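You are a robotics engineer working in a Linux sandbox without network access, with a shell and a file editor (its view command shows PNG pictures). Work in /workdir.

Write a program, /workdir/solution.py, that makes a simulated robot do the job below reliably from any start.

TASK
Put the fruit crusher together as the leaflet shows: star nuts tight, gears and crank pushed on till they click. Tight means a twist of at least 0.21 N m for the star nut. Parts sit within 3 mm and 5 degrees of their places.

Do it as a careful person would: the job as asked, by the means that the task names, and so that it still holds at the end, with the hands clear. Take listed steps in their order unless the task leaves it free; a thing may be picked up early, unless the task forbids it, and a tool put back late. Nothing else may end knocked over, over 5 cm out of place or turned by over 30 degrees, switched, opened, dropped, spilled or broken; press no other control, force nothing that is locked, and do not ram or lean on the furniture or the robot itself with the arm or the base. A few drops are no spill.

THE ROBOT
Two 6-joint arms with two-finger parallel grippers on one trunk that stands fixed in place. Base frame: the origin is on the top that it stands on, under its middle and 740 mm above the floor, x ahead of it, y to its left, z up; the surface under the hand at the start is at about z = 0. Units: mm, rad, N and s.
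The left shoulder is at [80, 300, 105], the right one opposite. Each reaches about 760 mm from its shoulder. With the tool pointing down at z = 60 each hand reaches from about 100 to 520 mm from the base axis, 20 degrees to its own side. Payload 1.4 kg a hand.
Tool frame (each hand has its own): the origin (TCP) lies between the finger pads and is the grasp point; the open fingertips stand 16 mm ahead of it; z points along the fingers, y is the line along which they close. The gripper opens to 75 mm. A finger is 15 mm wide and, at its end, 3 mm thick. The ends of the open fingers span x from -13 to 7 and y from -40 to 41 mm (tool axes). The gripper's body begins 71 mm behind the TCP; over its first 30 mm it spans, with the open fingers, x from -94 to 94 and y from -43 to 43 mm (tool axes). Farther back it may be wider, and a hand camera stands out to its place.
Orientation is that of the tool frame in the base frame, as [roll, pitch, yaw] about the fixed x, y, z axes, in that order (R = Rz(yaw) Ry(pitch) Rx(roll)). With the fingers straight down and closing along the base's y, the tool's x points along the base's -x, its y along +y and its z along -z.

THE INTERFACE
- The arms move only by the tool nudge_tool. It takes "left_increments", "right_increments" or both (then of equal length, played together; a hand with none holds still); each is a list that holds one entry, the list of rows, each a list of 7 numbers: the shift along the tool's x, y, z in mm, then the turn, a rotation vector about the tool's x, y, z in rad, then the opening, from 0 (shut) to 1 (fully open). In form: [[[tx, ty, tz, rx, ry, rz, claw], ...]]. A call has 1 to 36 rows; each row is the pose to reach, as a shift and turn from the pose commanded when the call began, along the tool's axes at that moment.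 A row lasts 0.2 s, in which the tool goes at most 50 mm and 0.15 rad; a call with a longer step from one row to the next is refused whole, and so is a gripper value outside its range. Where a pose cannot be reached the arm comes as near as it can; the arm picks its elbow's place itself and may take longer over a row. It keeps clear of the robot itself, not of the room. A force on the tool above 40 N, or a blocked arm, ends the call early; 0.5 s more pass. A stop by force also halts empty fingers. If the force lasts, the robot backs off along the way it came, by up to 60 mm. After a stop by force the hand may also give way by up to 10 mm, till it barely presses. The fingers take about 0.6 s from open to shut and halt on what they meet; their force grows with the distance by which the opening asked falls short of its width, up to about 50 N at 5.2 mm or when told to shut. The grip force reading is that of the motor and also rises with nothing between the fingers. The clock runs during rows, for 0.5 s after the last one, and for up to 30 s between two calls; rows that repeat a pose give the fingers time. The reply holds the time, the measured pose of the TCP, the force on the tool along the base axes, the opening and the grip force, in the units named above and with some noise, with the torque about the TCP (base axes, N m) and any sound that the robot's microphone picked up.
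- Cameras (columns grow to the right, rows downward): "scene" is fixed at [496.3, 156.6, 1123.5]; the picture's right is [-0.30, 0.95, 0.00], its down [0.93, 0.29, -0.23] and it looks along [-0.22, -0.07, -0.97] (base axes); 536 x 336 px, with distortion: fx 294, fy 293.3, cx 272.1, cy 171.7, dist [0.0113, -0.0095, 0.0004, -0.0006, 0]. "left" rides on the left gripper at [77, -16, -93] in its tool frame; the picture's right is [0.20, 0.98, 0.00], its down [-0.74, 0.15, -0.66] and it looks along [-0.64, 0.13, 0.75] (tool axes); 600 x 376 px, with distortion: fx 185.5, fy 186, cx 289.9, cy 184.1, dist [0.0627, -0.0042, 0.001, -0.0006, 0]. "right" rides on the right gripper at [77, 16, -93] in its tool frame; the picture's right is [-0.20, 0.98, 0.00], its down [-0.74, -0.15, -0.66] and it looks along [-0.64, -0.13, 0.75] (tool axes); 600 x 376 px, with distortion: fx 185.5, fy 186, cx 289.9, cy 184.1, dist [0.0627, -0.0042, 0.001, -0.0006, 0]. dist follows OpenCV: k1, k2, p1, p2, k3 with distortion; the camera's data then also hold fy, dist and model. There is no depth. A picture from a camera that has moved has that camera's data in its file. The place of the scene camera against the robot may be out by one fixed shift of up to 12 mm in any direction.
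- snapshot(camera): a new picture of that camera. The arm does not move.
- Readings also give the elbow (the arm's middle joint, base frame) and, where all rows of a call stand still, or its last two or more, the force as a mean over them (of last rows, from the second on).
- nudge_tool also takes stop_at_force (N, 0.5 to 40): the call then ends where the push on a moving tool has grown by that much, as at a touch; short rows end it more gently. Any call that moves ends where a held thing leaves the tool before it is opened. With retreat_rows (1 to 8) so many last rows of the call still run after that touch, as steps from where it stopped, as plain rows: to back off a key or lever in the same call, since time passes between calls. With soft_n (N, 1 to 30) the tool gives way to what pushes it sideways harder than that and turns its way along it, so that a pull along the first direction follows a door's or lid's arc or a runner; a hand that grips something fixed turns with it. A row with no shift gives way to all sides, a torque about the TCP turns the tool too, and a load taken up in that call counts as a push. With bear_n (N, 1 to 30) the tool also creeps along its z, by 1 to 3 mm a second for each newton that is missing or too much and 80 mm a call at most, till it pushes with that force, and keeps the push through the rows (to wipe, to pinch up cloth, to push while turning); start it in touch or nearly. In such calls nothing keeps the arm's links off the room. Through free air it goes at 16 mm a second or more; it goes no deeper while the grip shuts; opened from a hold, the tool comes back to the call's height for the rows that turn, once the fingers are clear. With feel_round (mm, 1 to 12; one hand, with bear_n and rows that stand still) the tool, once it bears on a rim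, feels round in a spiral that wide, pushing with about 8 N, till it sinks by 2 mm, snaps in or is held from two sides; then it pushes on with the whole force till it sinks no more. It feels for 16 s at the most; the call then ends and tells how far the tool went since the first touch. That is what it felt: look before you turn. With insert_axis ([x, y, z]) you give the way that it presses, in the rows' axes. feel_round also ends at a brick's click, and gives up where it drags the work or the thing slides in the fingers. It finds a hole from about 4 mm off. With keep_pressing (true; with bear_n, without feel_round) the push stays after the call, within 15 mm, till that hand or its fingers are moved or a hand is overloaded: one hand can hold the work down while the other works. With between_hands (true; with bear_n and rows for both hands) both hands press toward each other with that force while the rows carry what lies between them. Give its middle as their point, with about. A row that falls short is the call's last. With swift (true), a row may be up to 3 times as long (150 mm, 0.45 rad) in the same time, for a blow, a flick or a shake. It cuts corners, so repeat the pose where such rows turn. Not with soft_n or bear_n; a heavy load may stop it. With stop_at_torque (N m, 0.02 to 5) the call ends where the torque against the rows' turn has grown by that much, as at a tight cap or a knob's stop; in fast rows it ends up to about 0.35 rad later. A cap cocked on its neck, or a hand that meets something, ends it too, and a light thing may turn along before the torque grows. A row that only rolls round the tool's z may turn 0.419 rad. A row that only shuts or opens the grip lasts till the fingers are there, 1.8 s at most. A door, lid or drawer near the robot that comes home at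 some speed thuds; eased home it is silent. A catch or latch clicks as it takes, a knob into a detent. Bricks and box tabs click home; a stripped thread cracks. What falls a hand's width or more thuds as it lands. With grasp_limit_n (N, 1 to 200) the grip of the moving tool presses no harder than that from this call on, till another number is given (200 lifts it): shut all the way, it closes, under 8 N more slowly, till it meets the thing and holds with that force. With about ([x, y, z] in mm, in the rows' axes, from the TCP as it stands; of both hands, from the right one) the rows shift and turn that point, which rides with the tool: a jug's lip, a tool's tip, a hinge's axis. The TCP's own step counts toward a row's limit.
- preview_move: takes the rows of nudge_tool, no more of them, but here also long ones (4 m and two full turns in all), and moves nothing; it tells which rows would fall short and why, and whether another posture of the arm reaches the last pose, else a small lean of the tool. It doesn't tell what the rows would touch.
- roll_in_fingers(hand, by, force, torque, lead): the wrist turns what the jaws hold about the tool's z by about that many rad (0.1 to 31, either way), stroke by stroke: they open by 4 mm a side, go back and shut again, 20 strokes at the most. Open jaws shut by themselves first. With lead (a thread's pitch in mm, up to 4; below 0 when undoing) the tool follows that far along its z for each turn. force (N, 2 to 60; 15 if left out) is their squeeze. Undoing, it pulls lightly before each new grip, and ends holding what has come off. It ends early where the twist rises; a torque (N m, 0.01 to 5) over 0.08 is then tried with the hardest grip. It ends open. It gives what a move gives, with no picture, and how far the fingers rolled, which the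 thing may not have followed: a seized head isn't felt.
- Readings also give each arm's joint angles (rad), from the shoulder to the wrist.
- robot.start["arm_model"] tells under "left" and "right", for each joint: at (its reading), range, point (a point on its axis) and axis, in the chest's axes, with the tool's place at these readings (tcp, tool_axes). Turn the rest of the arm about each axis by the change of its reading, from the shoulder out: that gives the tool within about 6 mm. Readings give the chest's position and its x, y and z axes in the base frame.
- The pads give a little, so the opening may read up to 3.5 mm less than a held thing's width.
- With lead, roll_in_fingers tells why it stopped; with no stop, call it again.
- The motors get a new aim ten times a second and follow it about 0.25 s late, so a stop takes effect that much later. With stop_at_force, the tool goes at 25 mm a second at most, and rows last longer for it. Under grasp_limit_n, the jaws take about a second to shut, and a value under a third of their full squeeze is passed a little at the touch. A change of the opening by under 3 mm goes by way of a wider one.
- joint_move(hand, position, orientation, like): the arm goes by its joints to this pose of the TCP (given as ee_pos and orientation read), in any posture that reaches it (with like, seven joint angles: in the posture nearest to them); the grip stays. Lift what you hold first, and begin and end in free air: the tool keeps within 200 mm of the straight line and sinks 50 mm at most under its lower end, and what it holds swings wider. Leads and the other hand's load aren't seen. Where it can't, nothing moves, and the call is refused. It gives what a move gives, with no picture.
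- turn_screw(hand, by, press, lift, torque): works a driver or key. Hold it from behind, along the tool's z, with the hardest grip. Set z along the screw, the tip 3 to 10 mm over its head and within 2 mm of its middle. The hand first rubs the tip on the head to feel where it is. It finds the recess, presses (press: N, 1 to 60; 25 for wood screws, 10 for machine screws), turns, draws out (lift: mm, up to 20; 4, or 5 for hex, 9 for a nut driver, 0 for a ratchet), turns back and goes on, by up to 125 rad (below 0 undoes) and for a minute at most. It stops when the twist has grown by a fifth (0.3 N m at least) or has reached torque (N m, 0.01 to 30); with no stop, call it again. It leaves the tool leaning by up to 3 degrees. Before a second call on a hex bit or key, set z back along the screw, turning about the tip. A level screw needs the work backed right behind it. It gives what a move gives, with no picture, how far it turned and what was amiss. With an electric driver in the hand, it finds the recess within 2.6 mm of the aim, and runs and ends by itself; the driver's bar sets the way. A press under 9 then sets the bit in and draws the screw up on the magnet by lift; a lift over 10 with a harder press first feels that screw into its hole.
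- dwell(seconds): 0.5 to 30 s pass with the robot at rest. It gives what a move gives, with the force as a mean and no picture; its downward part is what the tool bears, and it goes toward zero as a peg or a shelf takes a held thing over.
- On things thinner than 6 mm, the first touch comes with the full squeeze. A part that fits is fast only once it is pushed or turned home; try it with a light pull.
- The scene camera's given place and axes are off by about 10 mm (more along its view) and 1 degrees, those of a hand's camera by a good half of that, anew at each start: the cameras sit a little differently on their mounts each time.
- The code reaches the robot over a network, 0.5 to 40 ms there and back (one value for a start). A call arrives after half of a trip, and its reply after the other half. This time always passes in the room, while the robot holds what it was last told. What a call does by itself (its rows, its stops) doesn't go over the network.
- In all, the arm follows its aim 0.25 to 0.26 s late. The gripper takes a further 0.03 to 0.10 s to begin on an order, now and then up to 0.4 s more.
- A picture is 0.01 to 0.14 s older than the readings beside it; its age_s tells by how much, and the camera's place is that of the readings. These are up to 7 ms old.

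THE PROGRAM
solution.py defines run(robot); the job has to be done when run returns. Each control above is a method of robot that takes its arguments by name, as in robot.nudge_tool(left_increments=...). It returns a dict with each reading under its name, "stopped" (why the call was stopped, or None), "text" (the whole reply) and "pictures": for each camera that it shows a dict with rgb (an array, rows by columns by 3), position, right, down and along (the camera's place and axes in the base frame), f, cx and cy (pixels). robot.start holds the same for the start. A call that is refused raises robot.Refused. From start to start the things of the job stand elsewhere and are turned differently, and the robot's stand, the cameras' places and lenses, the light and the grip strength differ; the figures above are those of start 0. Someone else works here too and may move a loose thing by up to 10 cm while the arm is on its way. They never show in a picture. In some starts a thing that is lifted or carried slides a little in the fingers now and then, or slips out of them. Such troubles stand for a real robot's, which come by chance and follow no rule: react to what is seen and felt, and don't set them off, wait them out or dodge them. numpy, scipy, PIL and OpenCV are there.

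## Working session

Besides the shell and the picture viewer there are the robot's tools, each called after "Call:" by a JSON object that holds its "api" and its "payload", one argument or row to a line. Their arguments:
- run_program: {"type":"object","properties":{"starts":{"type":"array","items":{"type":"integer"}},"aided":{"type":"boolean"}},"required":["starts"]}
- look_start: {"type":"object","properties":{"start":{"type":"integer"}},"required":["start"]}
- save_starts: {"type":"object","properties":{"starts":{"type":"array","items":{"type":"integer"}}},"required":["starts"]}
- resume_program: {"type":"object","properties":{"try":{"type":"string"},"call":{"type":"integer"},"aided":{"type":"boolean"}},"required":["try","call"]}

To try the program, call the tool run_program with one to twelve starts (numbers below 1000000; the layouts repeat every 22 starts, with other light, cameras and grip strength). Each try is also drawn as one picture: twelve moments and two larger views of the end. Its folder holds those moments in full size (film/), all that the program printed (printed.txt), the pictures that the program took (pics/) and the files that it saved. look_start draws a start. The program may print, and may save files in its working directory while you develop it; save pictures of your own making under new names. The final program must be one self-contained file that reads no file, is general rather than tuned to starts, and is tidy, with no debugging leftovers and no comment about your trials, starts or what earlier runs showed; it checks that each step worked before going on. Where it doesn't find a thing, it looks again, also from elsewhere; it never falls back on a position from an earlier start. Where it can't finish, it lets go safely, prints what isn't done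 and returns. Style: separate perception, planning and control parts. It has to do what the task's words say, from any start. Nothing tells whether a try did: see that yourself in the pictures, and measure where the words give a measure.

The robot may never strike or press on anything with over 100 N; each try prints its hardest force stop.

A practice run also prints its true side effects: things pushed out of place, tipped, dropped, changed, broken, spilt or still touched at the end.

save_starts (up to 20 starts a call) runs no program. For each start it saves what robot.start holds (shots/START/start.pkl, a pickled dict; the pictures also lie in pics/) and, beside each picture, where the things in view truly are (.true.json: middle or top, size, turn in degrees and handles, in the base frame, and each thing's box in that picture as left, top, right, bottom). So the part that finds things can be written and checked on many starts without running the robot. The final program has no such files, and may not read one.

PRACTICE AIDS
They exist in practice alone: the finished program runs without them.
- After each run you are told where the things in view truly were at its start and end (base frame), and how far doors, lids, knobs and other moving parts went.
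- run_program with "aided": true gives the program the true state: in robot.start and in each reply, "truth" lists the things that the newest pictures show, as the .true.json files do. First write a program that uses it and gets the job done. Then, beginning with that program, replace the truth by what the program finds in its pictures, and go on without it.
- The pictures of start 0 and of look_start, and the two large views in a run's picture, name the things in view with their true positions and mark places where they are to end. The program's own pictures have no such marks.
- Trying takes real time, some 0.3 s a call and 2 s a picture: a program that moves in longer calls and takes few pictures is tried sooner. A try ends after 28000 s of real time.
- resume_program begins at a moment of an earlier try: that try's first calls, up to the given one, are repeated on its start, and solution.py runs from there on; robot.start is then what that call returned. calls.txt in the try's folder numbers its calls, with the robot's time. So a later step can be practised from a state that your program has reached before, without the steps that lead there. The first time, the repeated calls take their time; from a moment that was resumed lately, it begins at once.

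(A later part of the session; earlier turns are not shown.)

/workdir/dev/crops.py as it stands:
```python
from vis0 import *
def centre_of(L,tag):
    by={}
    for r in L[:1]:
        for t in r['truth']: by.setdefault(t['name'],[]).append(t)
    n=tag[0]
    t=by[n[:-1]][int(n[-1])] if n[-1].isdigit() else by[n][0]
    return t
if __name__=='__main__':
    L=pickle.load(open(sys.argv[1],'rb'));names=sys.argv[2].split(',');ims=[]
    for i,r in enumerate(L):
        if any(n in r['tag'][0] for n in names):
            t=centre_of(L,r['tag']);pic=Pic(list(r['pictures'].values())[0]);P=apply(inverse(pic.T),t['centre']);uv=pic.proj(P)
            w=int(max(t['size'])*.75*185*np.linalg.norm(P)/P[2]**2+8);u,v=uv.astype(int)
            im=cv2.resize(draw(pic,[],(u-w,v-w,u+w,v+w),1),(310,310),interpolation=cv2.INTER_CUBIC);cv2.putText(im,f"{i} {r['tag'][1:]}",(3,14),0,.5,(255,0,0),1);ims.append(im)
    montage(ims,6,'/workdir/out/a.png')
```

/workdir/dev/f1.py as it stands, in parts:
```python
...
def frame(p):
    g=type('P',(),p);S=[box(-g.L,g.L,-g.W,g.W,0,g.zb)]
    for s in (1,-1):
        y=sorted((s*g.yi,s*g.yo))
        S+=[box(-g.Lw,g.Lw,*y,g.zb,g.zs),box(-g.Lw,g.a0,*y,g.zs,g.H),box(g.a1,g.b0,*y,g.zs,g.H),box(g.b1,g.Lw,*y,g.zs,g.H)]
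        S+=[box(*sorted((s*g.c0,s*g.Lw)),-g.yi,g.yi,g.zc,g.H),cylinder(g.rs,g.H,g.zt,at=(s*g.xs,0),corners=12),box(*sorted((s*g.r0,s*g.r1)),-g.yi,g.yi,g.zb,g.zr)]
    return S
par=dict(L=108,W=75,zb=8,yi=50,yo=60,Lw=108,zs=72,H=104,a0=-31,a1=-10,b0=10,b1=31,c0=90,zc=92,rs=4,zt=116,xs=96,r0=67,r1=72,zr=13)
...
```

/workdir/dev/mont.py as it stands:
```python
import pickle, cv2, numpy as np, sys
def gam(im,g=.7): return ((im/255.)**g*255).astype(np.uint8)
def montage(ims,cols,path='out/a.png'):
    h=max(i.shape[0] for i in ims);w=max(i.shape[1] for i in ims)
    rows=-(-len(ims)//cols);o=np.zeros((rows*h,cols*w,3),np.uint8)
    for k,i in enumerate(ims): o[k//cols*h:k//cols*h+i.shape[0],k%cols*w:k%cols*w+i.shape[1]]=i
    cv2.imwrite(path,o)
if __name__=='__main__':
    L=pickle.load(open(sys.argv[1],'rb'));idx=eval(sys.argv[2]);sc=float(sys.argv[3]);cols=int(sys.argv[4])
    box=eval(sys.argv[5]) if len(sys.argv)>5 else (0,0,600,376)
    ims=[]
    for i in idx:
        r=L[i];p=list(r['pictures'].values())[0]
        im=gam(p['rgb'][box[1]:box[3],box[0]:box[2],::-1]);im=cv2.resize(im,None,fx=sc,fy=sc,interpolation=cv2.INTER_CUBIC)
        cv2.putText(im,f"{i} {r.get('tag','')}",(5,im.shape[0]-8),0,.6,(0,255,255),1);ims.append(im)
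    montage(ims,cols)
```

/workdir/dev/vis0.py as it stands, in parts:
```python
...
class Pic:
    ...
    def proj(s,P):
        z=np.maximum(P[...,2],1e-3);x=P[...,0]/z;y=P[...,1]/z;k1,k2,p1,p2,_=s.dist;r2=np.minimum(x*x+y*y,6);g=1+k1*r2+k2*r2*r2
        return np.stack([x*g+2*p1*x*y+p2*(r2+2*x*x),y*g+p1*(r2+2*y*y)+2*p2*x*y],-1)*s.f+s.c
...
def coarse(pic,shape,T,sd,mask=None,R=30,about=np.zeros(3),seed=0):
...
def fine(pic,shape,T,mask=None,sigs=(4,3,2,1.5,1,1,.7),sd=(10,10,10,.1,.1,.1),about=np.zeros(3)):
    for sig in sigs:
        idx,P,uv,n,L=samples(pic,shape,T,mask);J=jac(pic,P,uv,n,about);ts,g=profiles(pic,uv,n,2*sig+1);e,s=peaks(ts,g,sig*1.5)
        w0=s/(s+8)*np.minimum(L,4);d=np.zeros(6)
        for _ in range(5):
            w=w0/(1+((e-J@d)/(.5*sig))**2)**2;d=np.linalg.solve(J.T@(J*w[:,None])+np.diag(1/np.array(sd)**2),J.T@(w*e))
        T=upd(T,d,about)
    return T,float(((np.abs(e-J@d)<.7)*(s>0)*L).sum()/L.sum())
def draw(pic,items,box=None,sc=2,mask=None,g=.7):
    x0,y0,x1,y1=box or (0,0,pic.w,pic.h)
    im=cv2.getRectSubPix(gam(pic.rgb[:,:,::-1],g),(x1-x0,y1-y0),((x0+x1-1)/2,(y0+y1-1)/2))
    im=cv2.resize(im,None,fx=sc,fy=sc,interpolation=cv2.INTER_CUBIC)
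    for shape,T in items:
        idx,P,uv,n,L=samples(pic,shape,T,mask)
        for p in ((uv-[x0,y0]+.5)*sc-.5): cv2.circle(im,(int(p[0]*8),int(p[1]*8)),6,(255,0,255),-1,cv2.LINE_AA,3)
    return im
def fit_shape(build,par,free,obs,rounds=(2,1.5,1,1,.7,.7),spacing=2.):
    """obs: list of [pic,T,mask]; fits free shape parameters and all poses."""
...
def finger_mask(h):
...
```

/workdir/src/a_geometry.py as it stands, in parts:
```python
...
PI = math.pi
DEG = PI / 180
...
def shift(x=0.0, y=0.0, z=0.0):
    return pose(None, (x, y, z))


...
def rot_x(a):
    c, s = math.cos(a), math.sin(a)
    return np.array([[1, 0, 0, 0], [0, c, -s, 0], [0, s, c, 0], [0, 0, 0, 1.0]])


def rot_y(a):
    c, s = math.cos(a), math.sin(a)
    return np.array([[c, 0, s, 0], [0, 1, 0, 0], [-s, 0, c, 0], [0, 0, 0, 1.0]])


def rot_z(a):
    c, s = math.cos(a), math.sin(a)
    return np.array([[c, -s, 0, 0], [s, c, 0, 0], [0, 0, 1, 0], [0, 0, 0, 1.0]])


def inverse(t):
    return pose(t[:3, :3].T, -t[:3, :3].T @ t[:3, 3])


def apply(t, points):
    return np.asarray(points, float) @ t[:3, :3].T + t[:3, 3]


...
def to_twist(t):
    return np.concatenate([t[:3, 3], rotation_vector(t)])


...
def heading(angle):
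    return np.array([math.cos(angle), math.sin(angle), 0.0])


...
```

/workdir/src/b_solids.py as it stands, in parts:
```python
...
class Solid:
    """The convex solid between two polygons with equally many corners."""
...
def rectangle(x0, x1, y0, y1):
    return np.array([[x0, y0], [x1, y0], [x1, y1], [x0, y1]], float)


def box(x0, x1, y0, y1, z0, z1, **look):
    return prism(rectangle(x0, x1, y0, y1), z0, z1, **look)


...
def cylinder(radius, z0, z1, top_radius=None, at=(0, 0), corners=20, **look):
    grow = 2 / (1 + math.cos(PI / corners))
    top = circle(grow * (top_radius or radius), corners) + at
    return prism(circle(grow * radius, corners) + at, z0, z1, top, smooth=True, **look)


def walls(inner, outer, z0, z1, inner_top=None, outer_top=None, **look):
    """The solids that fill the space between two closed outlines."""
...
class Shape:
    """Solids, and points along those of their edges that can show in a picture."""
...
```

View /workdir/out/a.png

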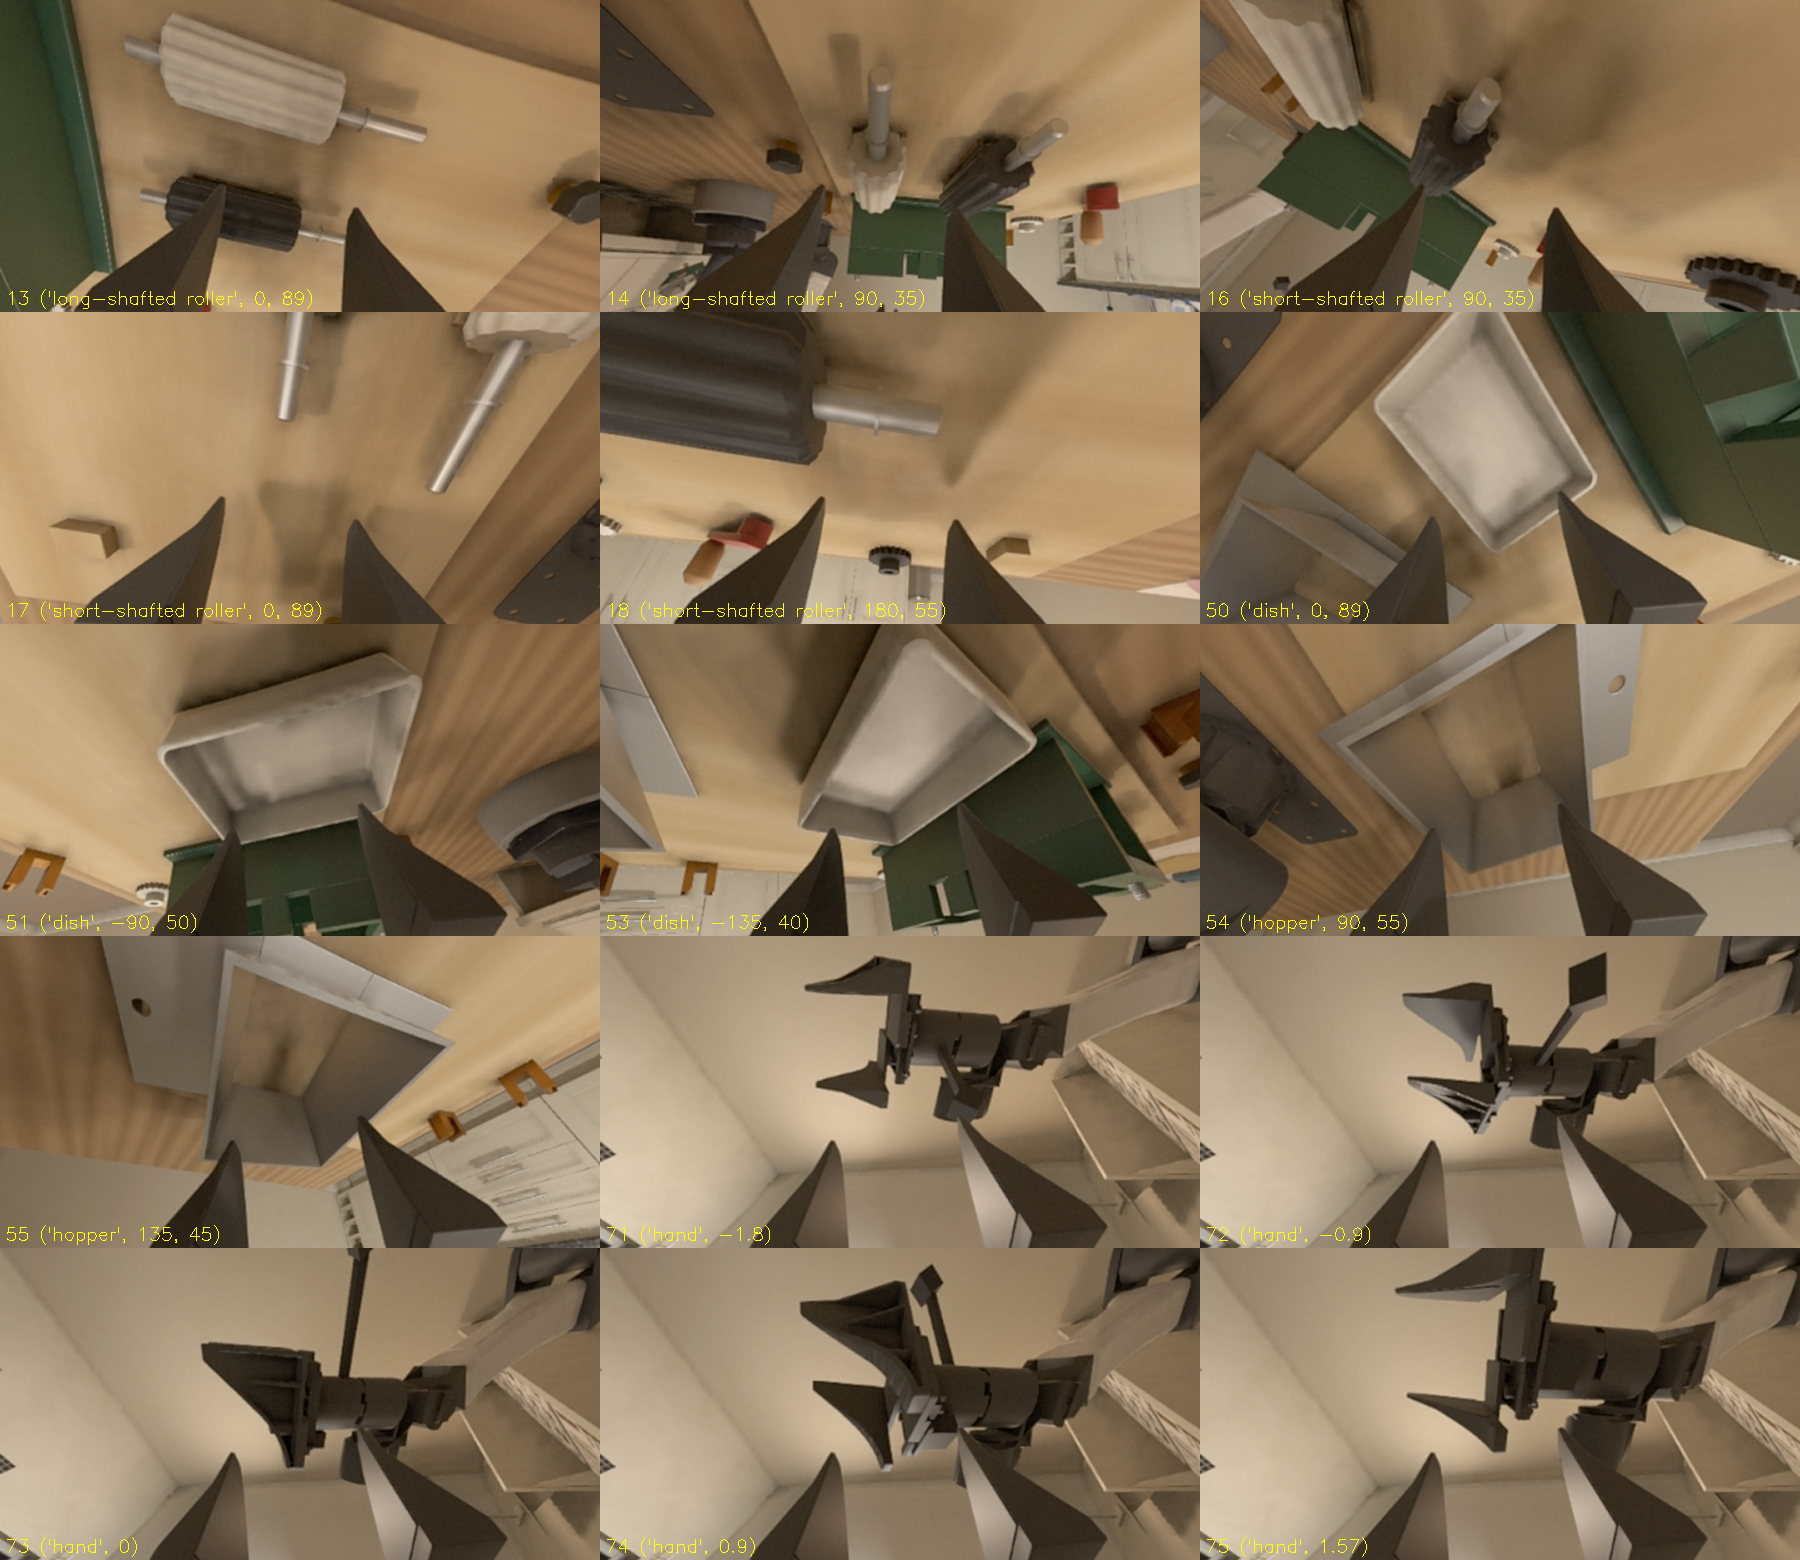

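```bash
cd /workdir/dev; export OMP_NUM_THREADS=1 OPENBLAS_NUM_THREADS=1; cat > f3.py <<'E'
from f1 import *
L=pickle.load(open('/workdir/runs/005_start12/log.pkl','rb'))
par.update(L=108,W=75,Lw=106,zb=6,yi=50.5,yo=62.5,zs=69,H=104,a0=-33,a1=-11.4,b0=11.4,b1=33,c0=86,zc=93,rs=3.1,xs=96,r0=67,r1=71,zr=11)
sh=Shape(frame(par),3);obs=[];F=shift(290,10,12)
for r in L:
    if r['tag'][0]!='frame': continue
    h=list(r['pictures'])[0]
    pic=Pic(r['pictures'][h]);m=finger_mask(h);T=inverse(pic.T)@F
    best=max((fine(pic,sh,coarse(pic,sh,T,[5,5,5,.04,.04,.04],m,seed=k),m) for k in range(3)),key=lambda a:a[1])
    obs.append([pic,best[0],m])
free=[k for k in par if k not in ('L','W','zt')]
sh=fit_shape(frame,par,free,obs,(2,2,1.5,1.5,1,1,1,.7,.7,.7),3)
for o in obs: print(to_twist(inverse(o[0].T)@F@inverse(o[1]))/[1,1,1,DEG,DEG,DEG],fine(o[0],sh,o[1],o[2],(.7,))[1])
montage([draw(obs[k][0],[(sh,obs[k][1])],(140,0,460,190),2.8,obs[k][2]) for k in (0,3,4,5)],2,'/workdir/out/a.png')
E
time python3 f3.py
```

```text
zb=7.09(0.07) yi=50.50(0.02) yo=62.12(0.02) Lw=105.63(0.03) zs=69.00(0.06) H=104.50(0.05) a0=-32.90(0.03) a1=-11.73(0.03) b0=11.28(0.04) b1=32.75(0.03) c0=85.61(0.03) zc=93.79(0.06) rs=3.19(0.03) xs=95.56(0.05) r0=68.70(0.04) r1=68.69(0.04) zr=13.24(0.11) inl 0.8223390054782451
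[ 3.972 16.197 -2.1    1.752  0.987  1.025] 0.9377925370429641
[-8.069 10.25   2.613 -0.119  1.016  2.688] 0.8829830505740632
[-6.84   5.156  0.722 -0.024  0.385  2.949] 0.8363321525675467
[-9.335 -0.526 -4.233 -2.399  0.25   1.591] 0.8658018355543072
[-5.638 -5.667 -7.884 -2.739 -0.823  0.045] 0.8948812970907297
[-4.695  4.46  -2.886  0.306 -0.188  2.994] 0.8084860871283197
[-8.926  3.347 -3.473 -1.738  0.205  2.264] 0.8758706951232557
[ 4.044  1.223 -7.093 -0.11  -0.687  3.814] 0.914276381809749
[ -0.352   2.765 -12.138   1.05   -1.324   3.535] 0.8013390225533089
[  0.058   4.822 -13.763   1.345  -2.017   3.713] 0.8397690252204832
[ -2.96    6.611 -10.917   1.685  -2.656   2.411] 0.823578739561251
[-2.926  7.224 -6.878  0.683 -2.733  1.838] 0.8793417416679837
real	0m9.973s
user	0m9.518s
sys	0m0.423s
```

View /workdir/out/a.png

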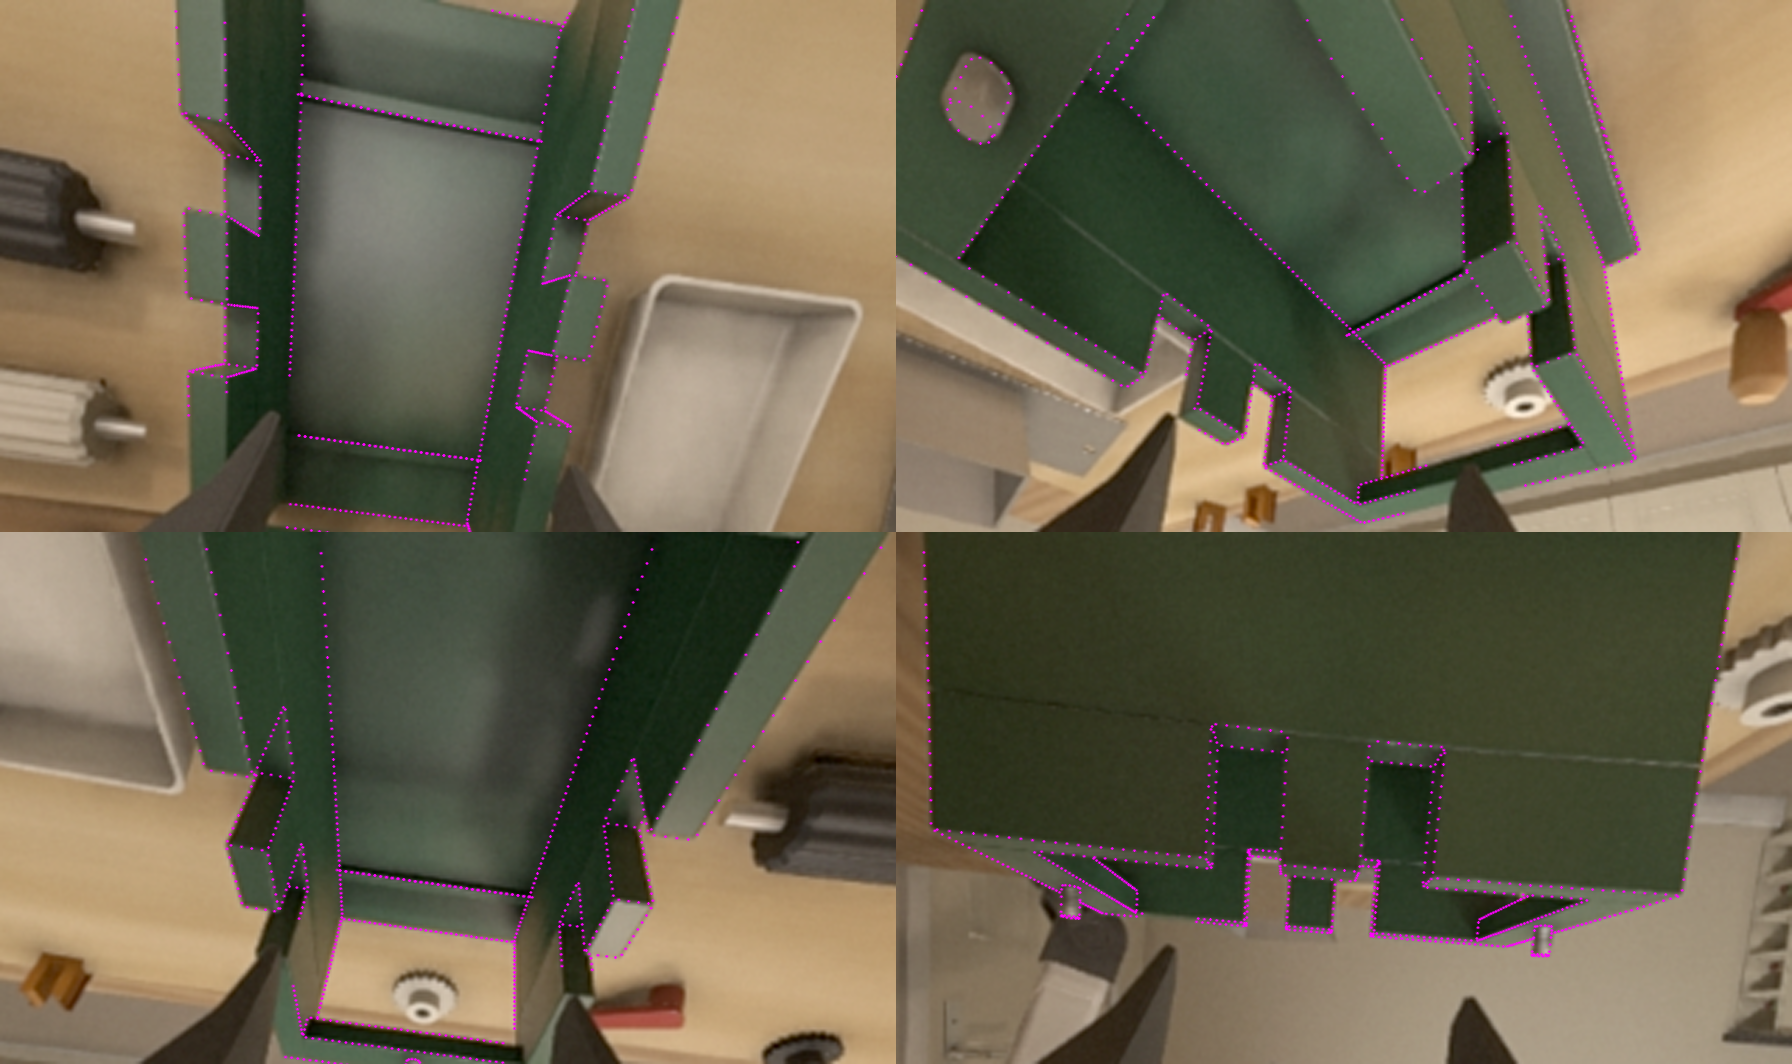

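```bash
cd /workdir/dev; export OMP_NUM_THREADS=1 OPENBLAS_NUM_THREADS=1; cat > f4.py <<'E'
from vis0 import *
from crops import centre_of
L=pickle.load(open('/workdir/runs/005_start12/log.pkl','rb'))
def G(p): return type('P',(),p)
def across(outline,x0,x1): return Solid([[x0,y,z] for y,z in outline],[[x1,y,z] for y,z in outline])
def bearing(p):
    g=G(p);S=[box(-g.t,g.t,-g.f,g.f,0,g.zf)]
    for s in (1,-1):
        S.append(across([(s*g.f,0),(s*g.wb,0),(s*g.wb,g.H),(s*g.fc,g.H),(s*g.f,g.zc)],-g.t,g.t))
        for k in (1,-1): S.append(box(*sorted((k*g.gi,k*g.t)),*sorted((s*g.wb,s*g.w)),0,g.H))
    return S
def gear(p):
    g=G(p);return [cylinder(g.R,0,g.h,corners=24),cylinder(g.r,g.h,g.H,corners=16),cylinder(g.b,g.H-.3,g.H+.02,corners=12)]
def nut(p):
    g=G(p);S=[cylinder(g.r,0,g.h,corners=16),cylinder(g.ri,g.h,g.H,corners=12)]
    return S+[cylinder(g.rl,g.h,g.H,at=(g.R-g.rl)*heading(k*PI/3+g.ph)[:2],corners=12) for k in range(6)]
def crank(p):
    g=G(p);return [cylinder(g.r,0,g.h,corners=16),box(-g.a0,g.a1,-g.w,g.w,g.h,g.h1),cylinder(g.k0,g.h1,g.z1,g.k1,at=(g.l,0),corners=16),cylinder(g.k1,g.z1,g.z2,g.k2,at=(g.l,0),corners=16),cylinder(g.k2,g.z2,g.H,g.k3,at=(g.l,0),corners=16)]
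def roller(p):
    g=G(p);return [cylinder(g.R,-g.b,g.b,corners=24),cylinder(g.r,-g.e0,-g.b,corners=12),cylinder(g.r,g.b,g.e1,corners=12),cylinder(g.rr,g.c0,g.c1,corners=12)]
def rounded(a,b,r): return np.array([[sx*(a-r)+r*math.cos(t),sy*(b-r)+r*math.sin(t)] for k,(sx,sy) in enumerate(((1,1),(-1,1),(-1,-1),(1,-1))) for t in k*PI/2+np.array([0,PI/4,PI/2])])
def dish(p):
    g=G(p);return walls(rounded(g.a0-g.t,g.b0-g.t,g.r-g.t),rounded(g.a0,g.b0,g.r),0,g.H,rounded(g.a-g.t,g.b-g.t,g.r-g.t),rounded(g.a,g.b,g.r),smooth=True)
def hopper(p):
    g=G(p);R=lambda a,b:rectangle(-a,a,-b,b)
    return walls(R(g.a0,g.b0),R(g.pa,g.pb),0,g.tp)+walls(R(g.a0,g.b0),R(g.a0+g.t,g.b0+g.t),g.tp,g.H,R(g.a-g.t,g.b-g.t),R(g.a,g.b))+[cylinder(g.hr,g.tp-.3,g.tp+.02,at=(0,s*g.hy),corners=12) for s in (1,-1)]
def place(t,off=(0,0,0)): return shift(*t['centre'])@rot_z(t['yaw']*DEG)@shift(*off)
def job(name,build,par,fixed,Tf,idx,rounds=(2,2,1.5,1.5,1,1,1,.7,.7),spacing=1.,extra=()):
    sh=Shape(build(par),spacing);obs=[]
    for r,t in [(L[i],centre_of(L,(name,)) if name else centre_of(L,L[i]['tag'])) for i in idx]+list(extra):
        h=list(r['pictures'])[0];pic=Pic(r['pictures'][h]);m=finger_mask(h);T=inverse(pic.T)@Tf(t)
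        best=max((fine(pic,sh,coarse(pic,sh,T,[4,4,4,.04,.04,.04],m,seed=k),m,(2,1.5,1,1,.7),(3,3,3,.02,.02,.02),T[:3,3]) for k in range(3)),key=lambda a:a[1]);obs.append([pic,best[0],m])
    sh=fit_shape(build,par,[k for k in par if k not in fixed],obs,rounds,spacing)
    ims=[]
    for pic,T,m in obs:
        uv=pic.proj(apply(T,sh.corners));uv=np.clip(uv,0,[599,375]);c=((uv.min(0)+uv.max(0))/2).astype(int);w=int((uv.max(0)-uv.min(0)).max()*.55+4)
        ims.append(cv2.resize(draw(pic,[(sh,T)],(c[0]-w,c[1]-w,c[0]+w,c[1]+w),max(1,round(310/(2*w))),m),(310,310)))
    return ims
if __name__=='__main__':
    ims=job(None,bearing,dict(t=8.5,f=5.3,zf=8,wb=10.3,H=34,fc=8,zc=31,gi=6.5,w=13),('H',),lambda t:place(t,(0,0,-17)),[56,57,58,61,62,63,64,67,68,69,70])
    ims+=job(None,gear,dict(R=22,h=8,r=10,H=20,b=5),('H',),lambda t:place(t,(0,0,-10)),[20,21,22,23,26,28])
    ims+=job(None,nut,dict(r=8,h=10,ri=13,H=23,rl=5,R=15,ph=0),('H',),lambda t:place(t,(0,0,-11.5)),[29,30,31,32,33])
    montage(ims,6,'/workdir/out/a.png')
E
time python3 f4.py
```

```text
t=8.63(0.02) f=5.42(0.02) zf=7.89(0.05) wb=9.96(0.03) fc=7.78(0.03) zc=30.89(0.04) gi=6.46(0.02) w=13.15(0.03) inl 0.8208911030614983
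R=22.33(0.08) h=8.09(0.06) r=10.94(0.04) b=5.00(0.50) inl 0.689542613546966
r=9.27(0.05) h=10.74(0.04) ri=13.27(0.05) rl=5.56(0.07) R=14.98(0.04) ph=0.19(0.01) inl 0.7659660148787941
real	0m6.720s
user	0m6.255s
sys	0m0.314s
```

View /workdir/out/a.png

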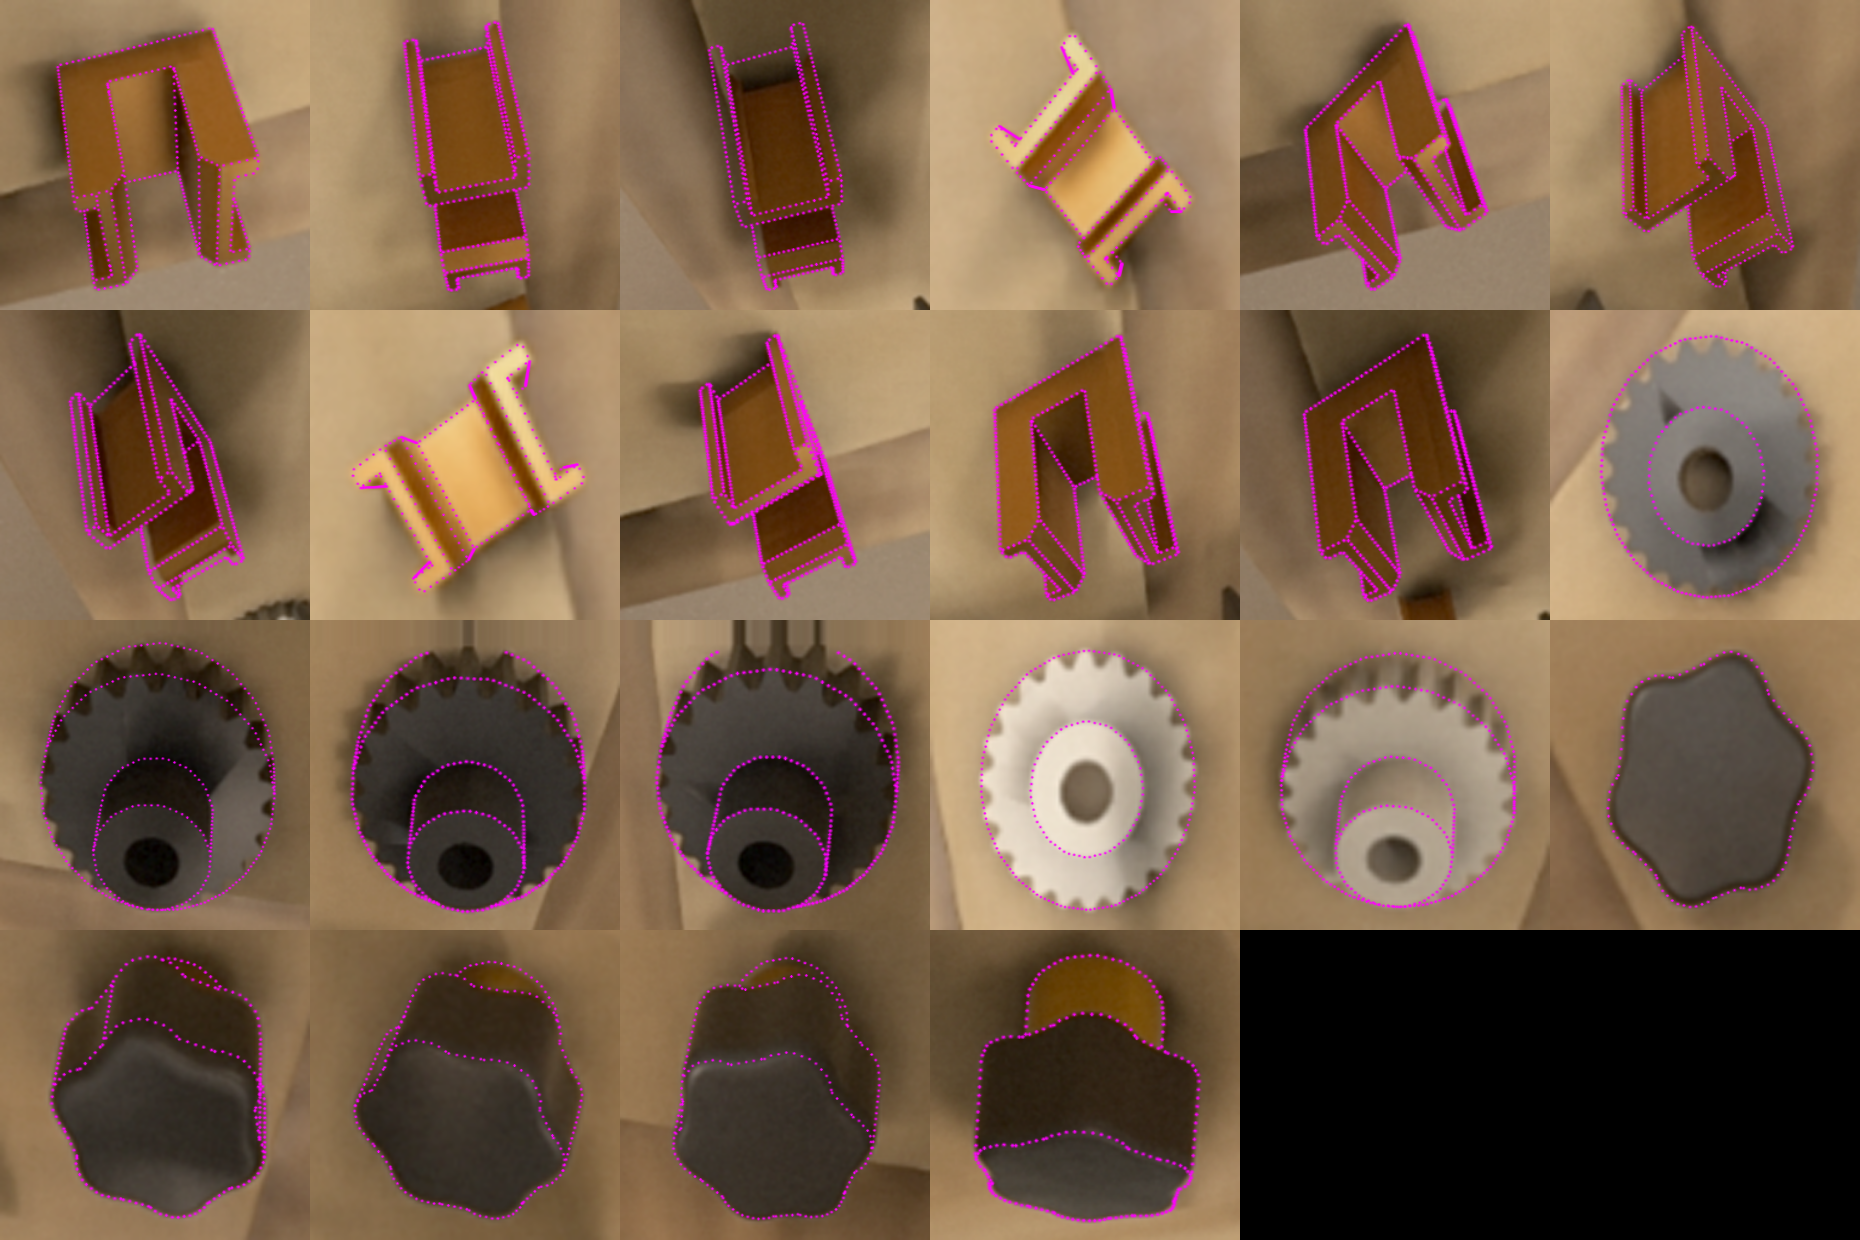

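```bash
cd /workdir/dev; export OMP_NUM_THREADS=1 OPENBLAS_NUM_THREADS=1; cat > f5.py <<'E'
from f4 import *
L0=pickle.load(open('/workdir/runs/004_start0/log.pkl','rb'))
ex=lambda n,idx:[(L0[i],centre_of(L0[i:],(n,))) for i in idx]
R=(3,3,2,2,2,1.5,1.5,1,1,1,.7,.7)
rp=lambda off:lambda t:shift(*t['centre'])@rot_x(-PI/2)@shift(0,0,off)
ims=job('long-shafted roller',roller,dict(R=19.5,b=47,e0=67,e1=107,r=5,rr=6,c0=66,c1=67.5),('e0','e1'),rp(-20),[13,14,15,17],R,1.5,ex('long-shafted roller',[0,10]))
ims+=job('short-shafted roller',roller,dict(R=19.5,b=47,e0=67,e1=88,r=5,rr=6,c0=66,c1=67.5),('e0','e1'),rp(-10.5),[14,15,16,18,19],R,1.5,ex('short-shafted roller',[12]))
cp=lambda t:shift(*t['centre'])@rot_z(t['yaw']*DEG)@rot_y(14*DEG)@shift(-28,0,-31)
ims+=job('crank',crank,dict(r=11,h=15,a0=11,a1=67,w=9,h1=22,k0=6.5,k1=9,k2=9,k3=6,l=58,z1=30,z2=56,H=62),('H',),cp,[34,35,36,37,38,18],R,1.5)
ims+=job('pulp dish',dish,dict(a=46,b=65,a0=44,b0=63,t=2.5,r=7,H=36),('b',),lambda t:place(t,(0,0,-18)),[50,51,52,53,6],R,2,ex('pulp dish',[0]))
ims+=job('hopper',hopper,dict(a0=44,b0=33,pa=62,pb=107,tp=2,t=2.5,H=68,a=69,b=57,hr=4.5,hy=95),('pb','H'),lambda t:place(t,(0,0,-34)),[54,55,50],R,3,ex('hopper',[27,28,0]))
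montage(ims,6,'/workdir/out/a.png')
E
time python3 f5.py
```

```text
Traceback (most recent call last):
  File "/workdir/dev/f5.py", line 6, in <module>
    ims=job('long-shafted roller',roller,dict(R=19.5,b=47,e0=67,e1=107,r=5,rr=6,c0=66,c1=67.5),('e0','e1'),rp(-20),[13,14,15,17],R,1.5,ex('long-shafted roller',[0,10]))
  File "/workdir/dev/f4.py", line 32, in job
    best=max((fine(pic,sh,coarse(pic,sh,T,[4,4,4,.04,.04,.04],m,seed=k),m,(2,1.5,1,1,.7),(3,3,3,.02,.02,.02),T[:3,3]) for k in range(3)),key=lambda a:a[1]);obs.append([pic,best[0],m])
  File "/workdir/dev/f4.py", line 32, in <genexpr>
    best=max((fine(pic,sh,coarse(pic,sh,T,[4,4,4,.04,.04,.04],m,seed=k),m,(2,1.5,1,1,.7),(3,3,3,.02,.02,.02),T[:3,3]) for k in range(3)),key=lambda a:a[1]);obs.append([pic,best[0],m])
                          ~~~~~~^^^^^^^^^^^^^^^^^^^^^^^^^^^^^^^^^^^^^^^
  File "/workdir/dev/vis0.py", line 46, in coarse
    J=jac(pic,P,uv,n,about);ts,g=profiles(pic,uv,n,R,1.);S=(g/(g+8)).astype(np.float32)
                                 ~~~~~~~~^^^^^^^^^^^^^^^
  File "/workdir/dev/vis0.py", line 33, in profiles
    acc=acc+cv2.remap(pic.img,m[...,0],m[...,1],cv2.INTER_CUBIC,borderMode=cv2.BORDER_REPLICATE)/3
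            ~~~~~~~~~^^^^^^^^^^^^^^^^^^^^^^^^^^^^^^^^^^^^^^^^^^^^^^^^^^^^^^^^^^^^^^^^^^^^^^^^^^^
cv2.error: OpenCV(4.12.0) /io/opencv/modules/imgproc/src/imgwarp.cpp:1703: error: (-215:Assertion failed) !_map1.empty() in function 'remap'


real	0m1.225s
user	0m1.043s
sys	0m0.176s
```

View /workdir/out/a.png

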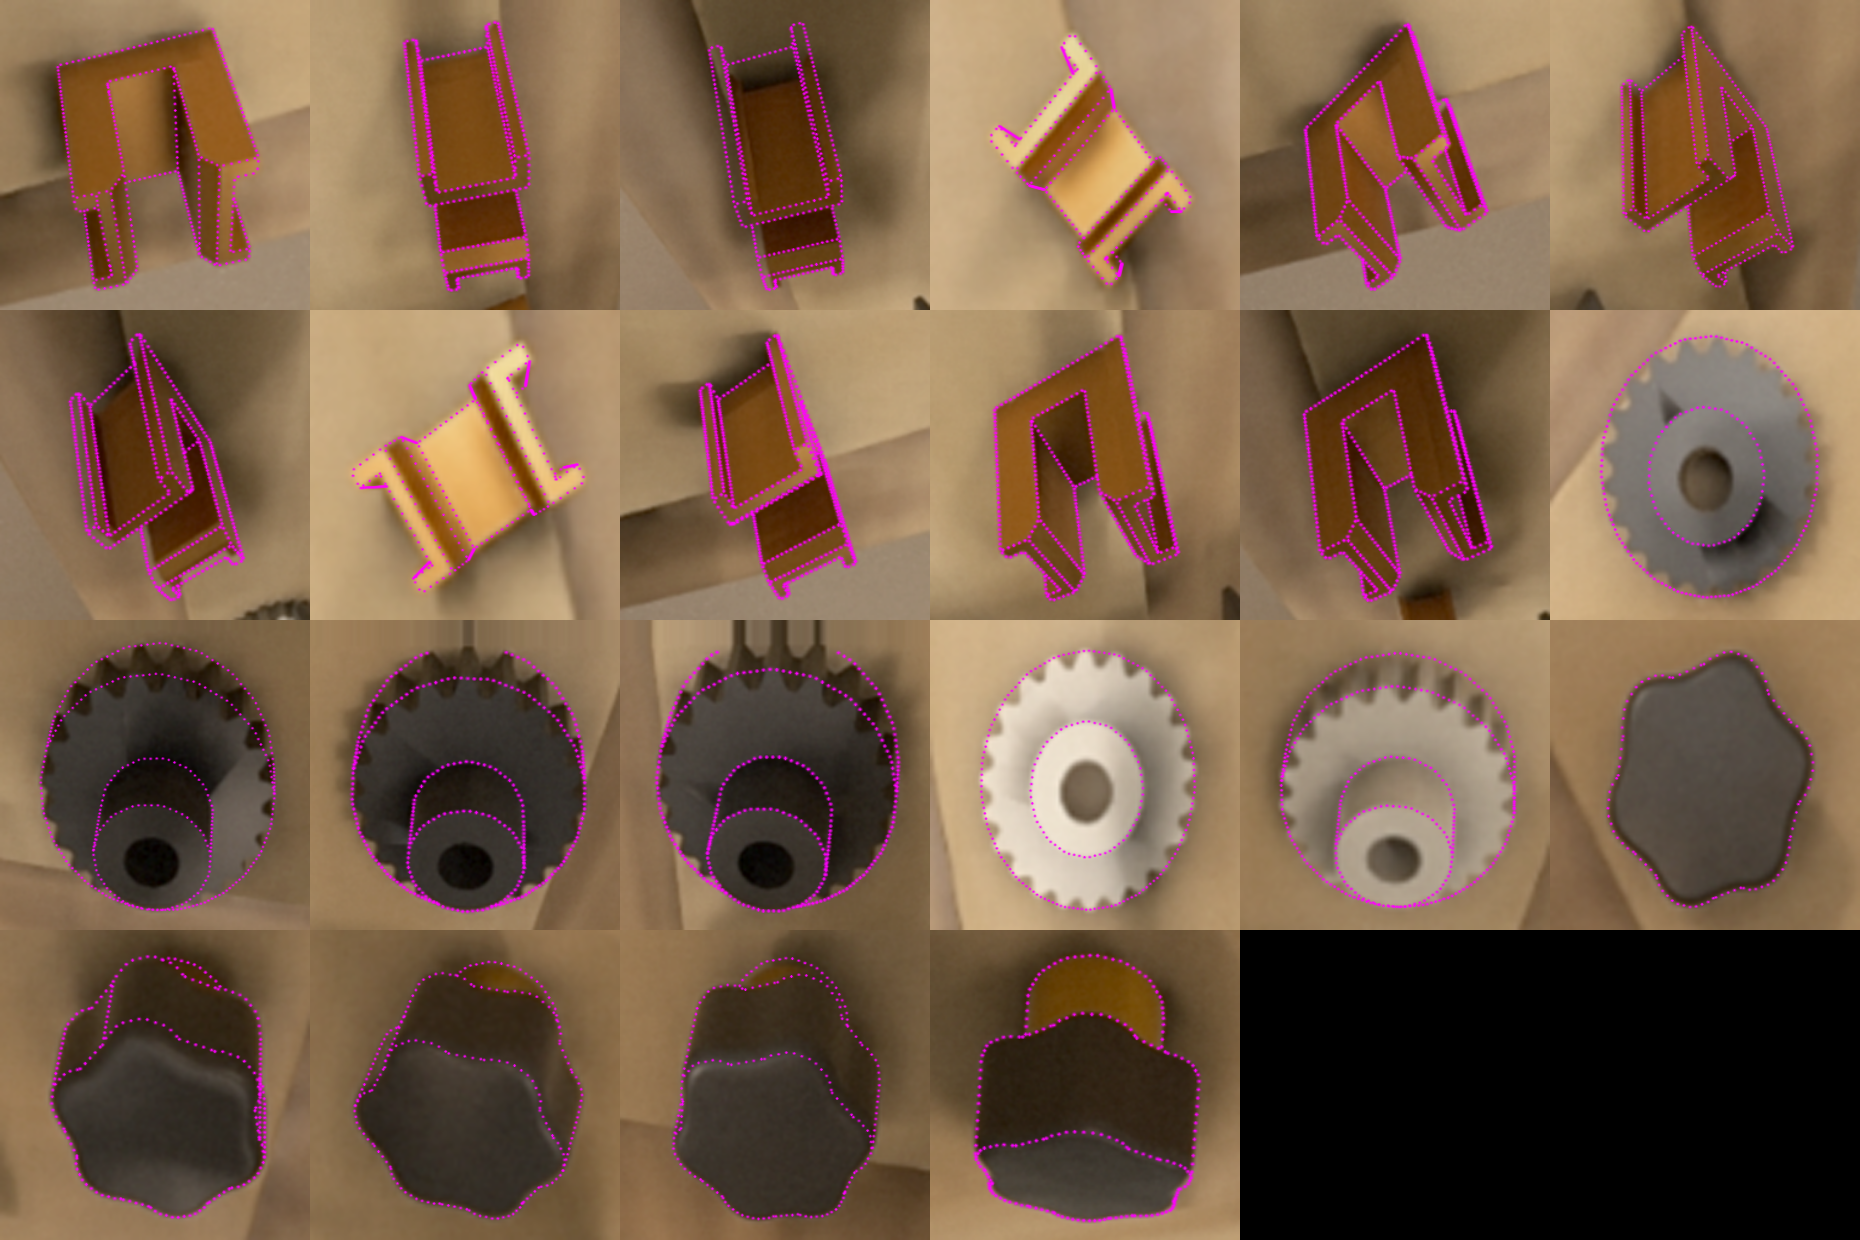

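```bash
cd /workdir/dev; export OMP_NUM_THREADS=1 OPENBLAS_NUM_THREADS=1; rm ../out/a.png; sed -i 's/^        best=max/        if len(samples(pic,sh,T,m)[0])<40: continue\n        best=max/' f4.py; time python3 f5.py
```

```text
R=20.15(0.03) b=46.33(0.08) r=4.96(0.03) rr=5.61(0.10) c0=67.28(0.10) c1=67.29(0.10) inl 0.7032265176174636
R=20.09(0.02) b=46.63(0.05) r=5.07(0.02) rr=7.27(0.04) c0=67.08(0.06) c1=67.09(0.06) inl 0.6602795114552231Traceback (most recent call last):
  File "/workdir/dev/f5.py", line 9, in <module>
    ims+=job('crank',crank,dict(r=11,h=15,a0=11,a1=67,w=9,h1=22,k0=6.5,k1=9,k2=9,k3=6,l=58,z1=30,z2=56,H=62),('H',),cp,[34,35,36,37,38,18],R,1.5)
         ~~~^^^^^^^^^^^^^^^^^^^^^^^^^^^^^^^^^^^^^^^^^^^^^^^^^^^^^^^^^^^^^^^^^^^^^^^^^^^^^^^^^^^^^^^^^^^^^^^^^^^^^^^^^^^^^^^^^^^^^^^^^^^^^^^^^^^^^
  File "/workdir/dev/f4.py", line 33, in job
    best=max((fine(pic,sh,coarse(pic,sh,T,[4,4,4,.04,.04,.04],m,seed=k),m,(2,1.5,1,1,.7),(3,3,3,.02,.02,.02),T[:3,3]) for k in range(3)),key=lambda a:a[1]);obs.append([pic,best[0],m])
  File "/workdir/dev/f4.py", line 33, in <genexpr>
    best=max((fine(pic,sh,coarse(pic,sh,T,[4,4,4,.04,.04,.04],m,seed=k),m,(2,1.5,1,1,.7),(3,3,3,.02,.02,.02),T[:3,3]) for k in range(3)),key=lambda a:a[1]);obs.append([pic,best[0],m])
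              ~~~~^^^^^^^^^^^^^^^^^^^^^^^^^^^^^^^^^^^^^^^^^^^^^^^^^^^^^^^^^^^^^^^^^^^^^^^^^^^^^^^^^^^^^^^^^^^^^^^^^^^
  File "/workdir/dev/vis0.py", line 55, in fine
    idx,P,uv,n,L=samples(pic,shape,T,mask);J=jac(pic,P,uv,n,about);ts,g=profiles(pic,uv,n,2*sig+1);e,s=peaks(ts,g,sig*1.5)
                                                                        ~~~~~~~~^^^^^^^^^^^^^^^^^^
  File "/workdir/dev/vis0.py", line 33, in profiles
    acc=acc+cv2.remap(pic.img,m[...,0],m[...,1],cv2.INTER_CUBIC,borderMode=cv2.BORDER_REPLICATE)/3
            ~~~~~~~~~^^^^^^^^^^^^^^^^^^^^^^^^^^^^^^^^^^^^^^^^^^^^^^^^^^^^^^^^^^^^^^^^^^^^^^^^^^^
cv2.error: OpenCV(4.12.0) /io/opencv/modules/imgproc/src/imgwarp.cpp:1703: error: (-215:Assertion failed) !_map1.empty() in function 'remap'


real	0m6.389s
user	0m6.062s
sys	0m0.309s
```

View /workdir/out/a.png

```text
The path /workdir/out/a.png does not exist. Please provide a valid path.
```

```bash
cd /workdir/dev; export OMP_NUM_THREADS=1 OPENBLAS_NUM_THREADS=1; sed -i 's/\[34,35,36,37,38,18\]/[34,37,38,18,14,10]/; s/\[13,14,15,17\]/[13,17]/; s/\[14,15,16,18,19\]/[15,18]/' f5.py; time python3 f5.py 2>&1 | tail -8
```

```text
  File "/workdir/dev/vis0.py", line 55, in fine
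    idx,P,uv,n,L=samples(pic,shape,T,mask);J=jac(pic,P,uv,n,about);ts,g=profiles(pic,uv,n,2*sig+1);e,s=peaks(ts,g,sig*1.5)
                                                                        ~~~~~~~~^^^^^^^^^^^^^^^^^^
  File "/workdir/dev/vis0.py", line 33, in profiles
    acc=acc+cv2.remap(pic.img,m[...,0],m[...,1],cv2.INTER_CUBIC,borderMode=cv2.BORDER_REPLICATE)/3
            ~~~~~~~~~^^^^^^^^^^^^^^^^^^^^^^^^^^^^^^^^^^^^^^^^^^^^^^^^^^^^^^^^^^^^^^^^^^^^^^^^^^^
cv2.error: OpenCV(4.12.0) /io/opencv/modules/imgproc/src/imgwarp.cpp:1703: error: (-215:Assertion failed) !_map1.empty() in function 'remap'

real	0m4.838s
user	0m4.658s
sys	0m0.179s
```

View /workdir/out/a.png

```text
The path /workdir/out/a.png does not exist. Please provide a valid path.
```

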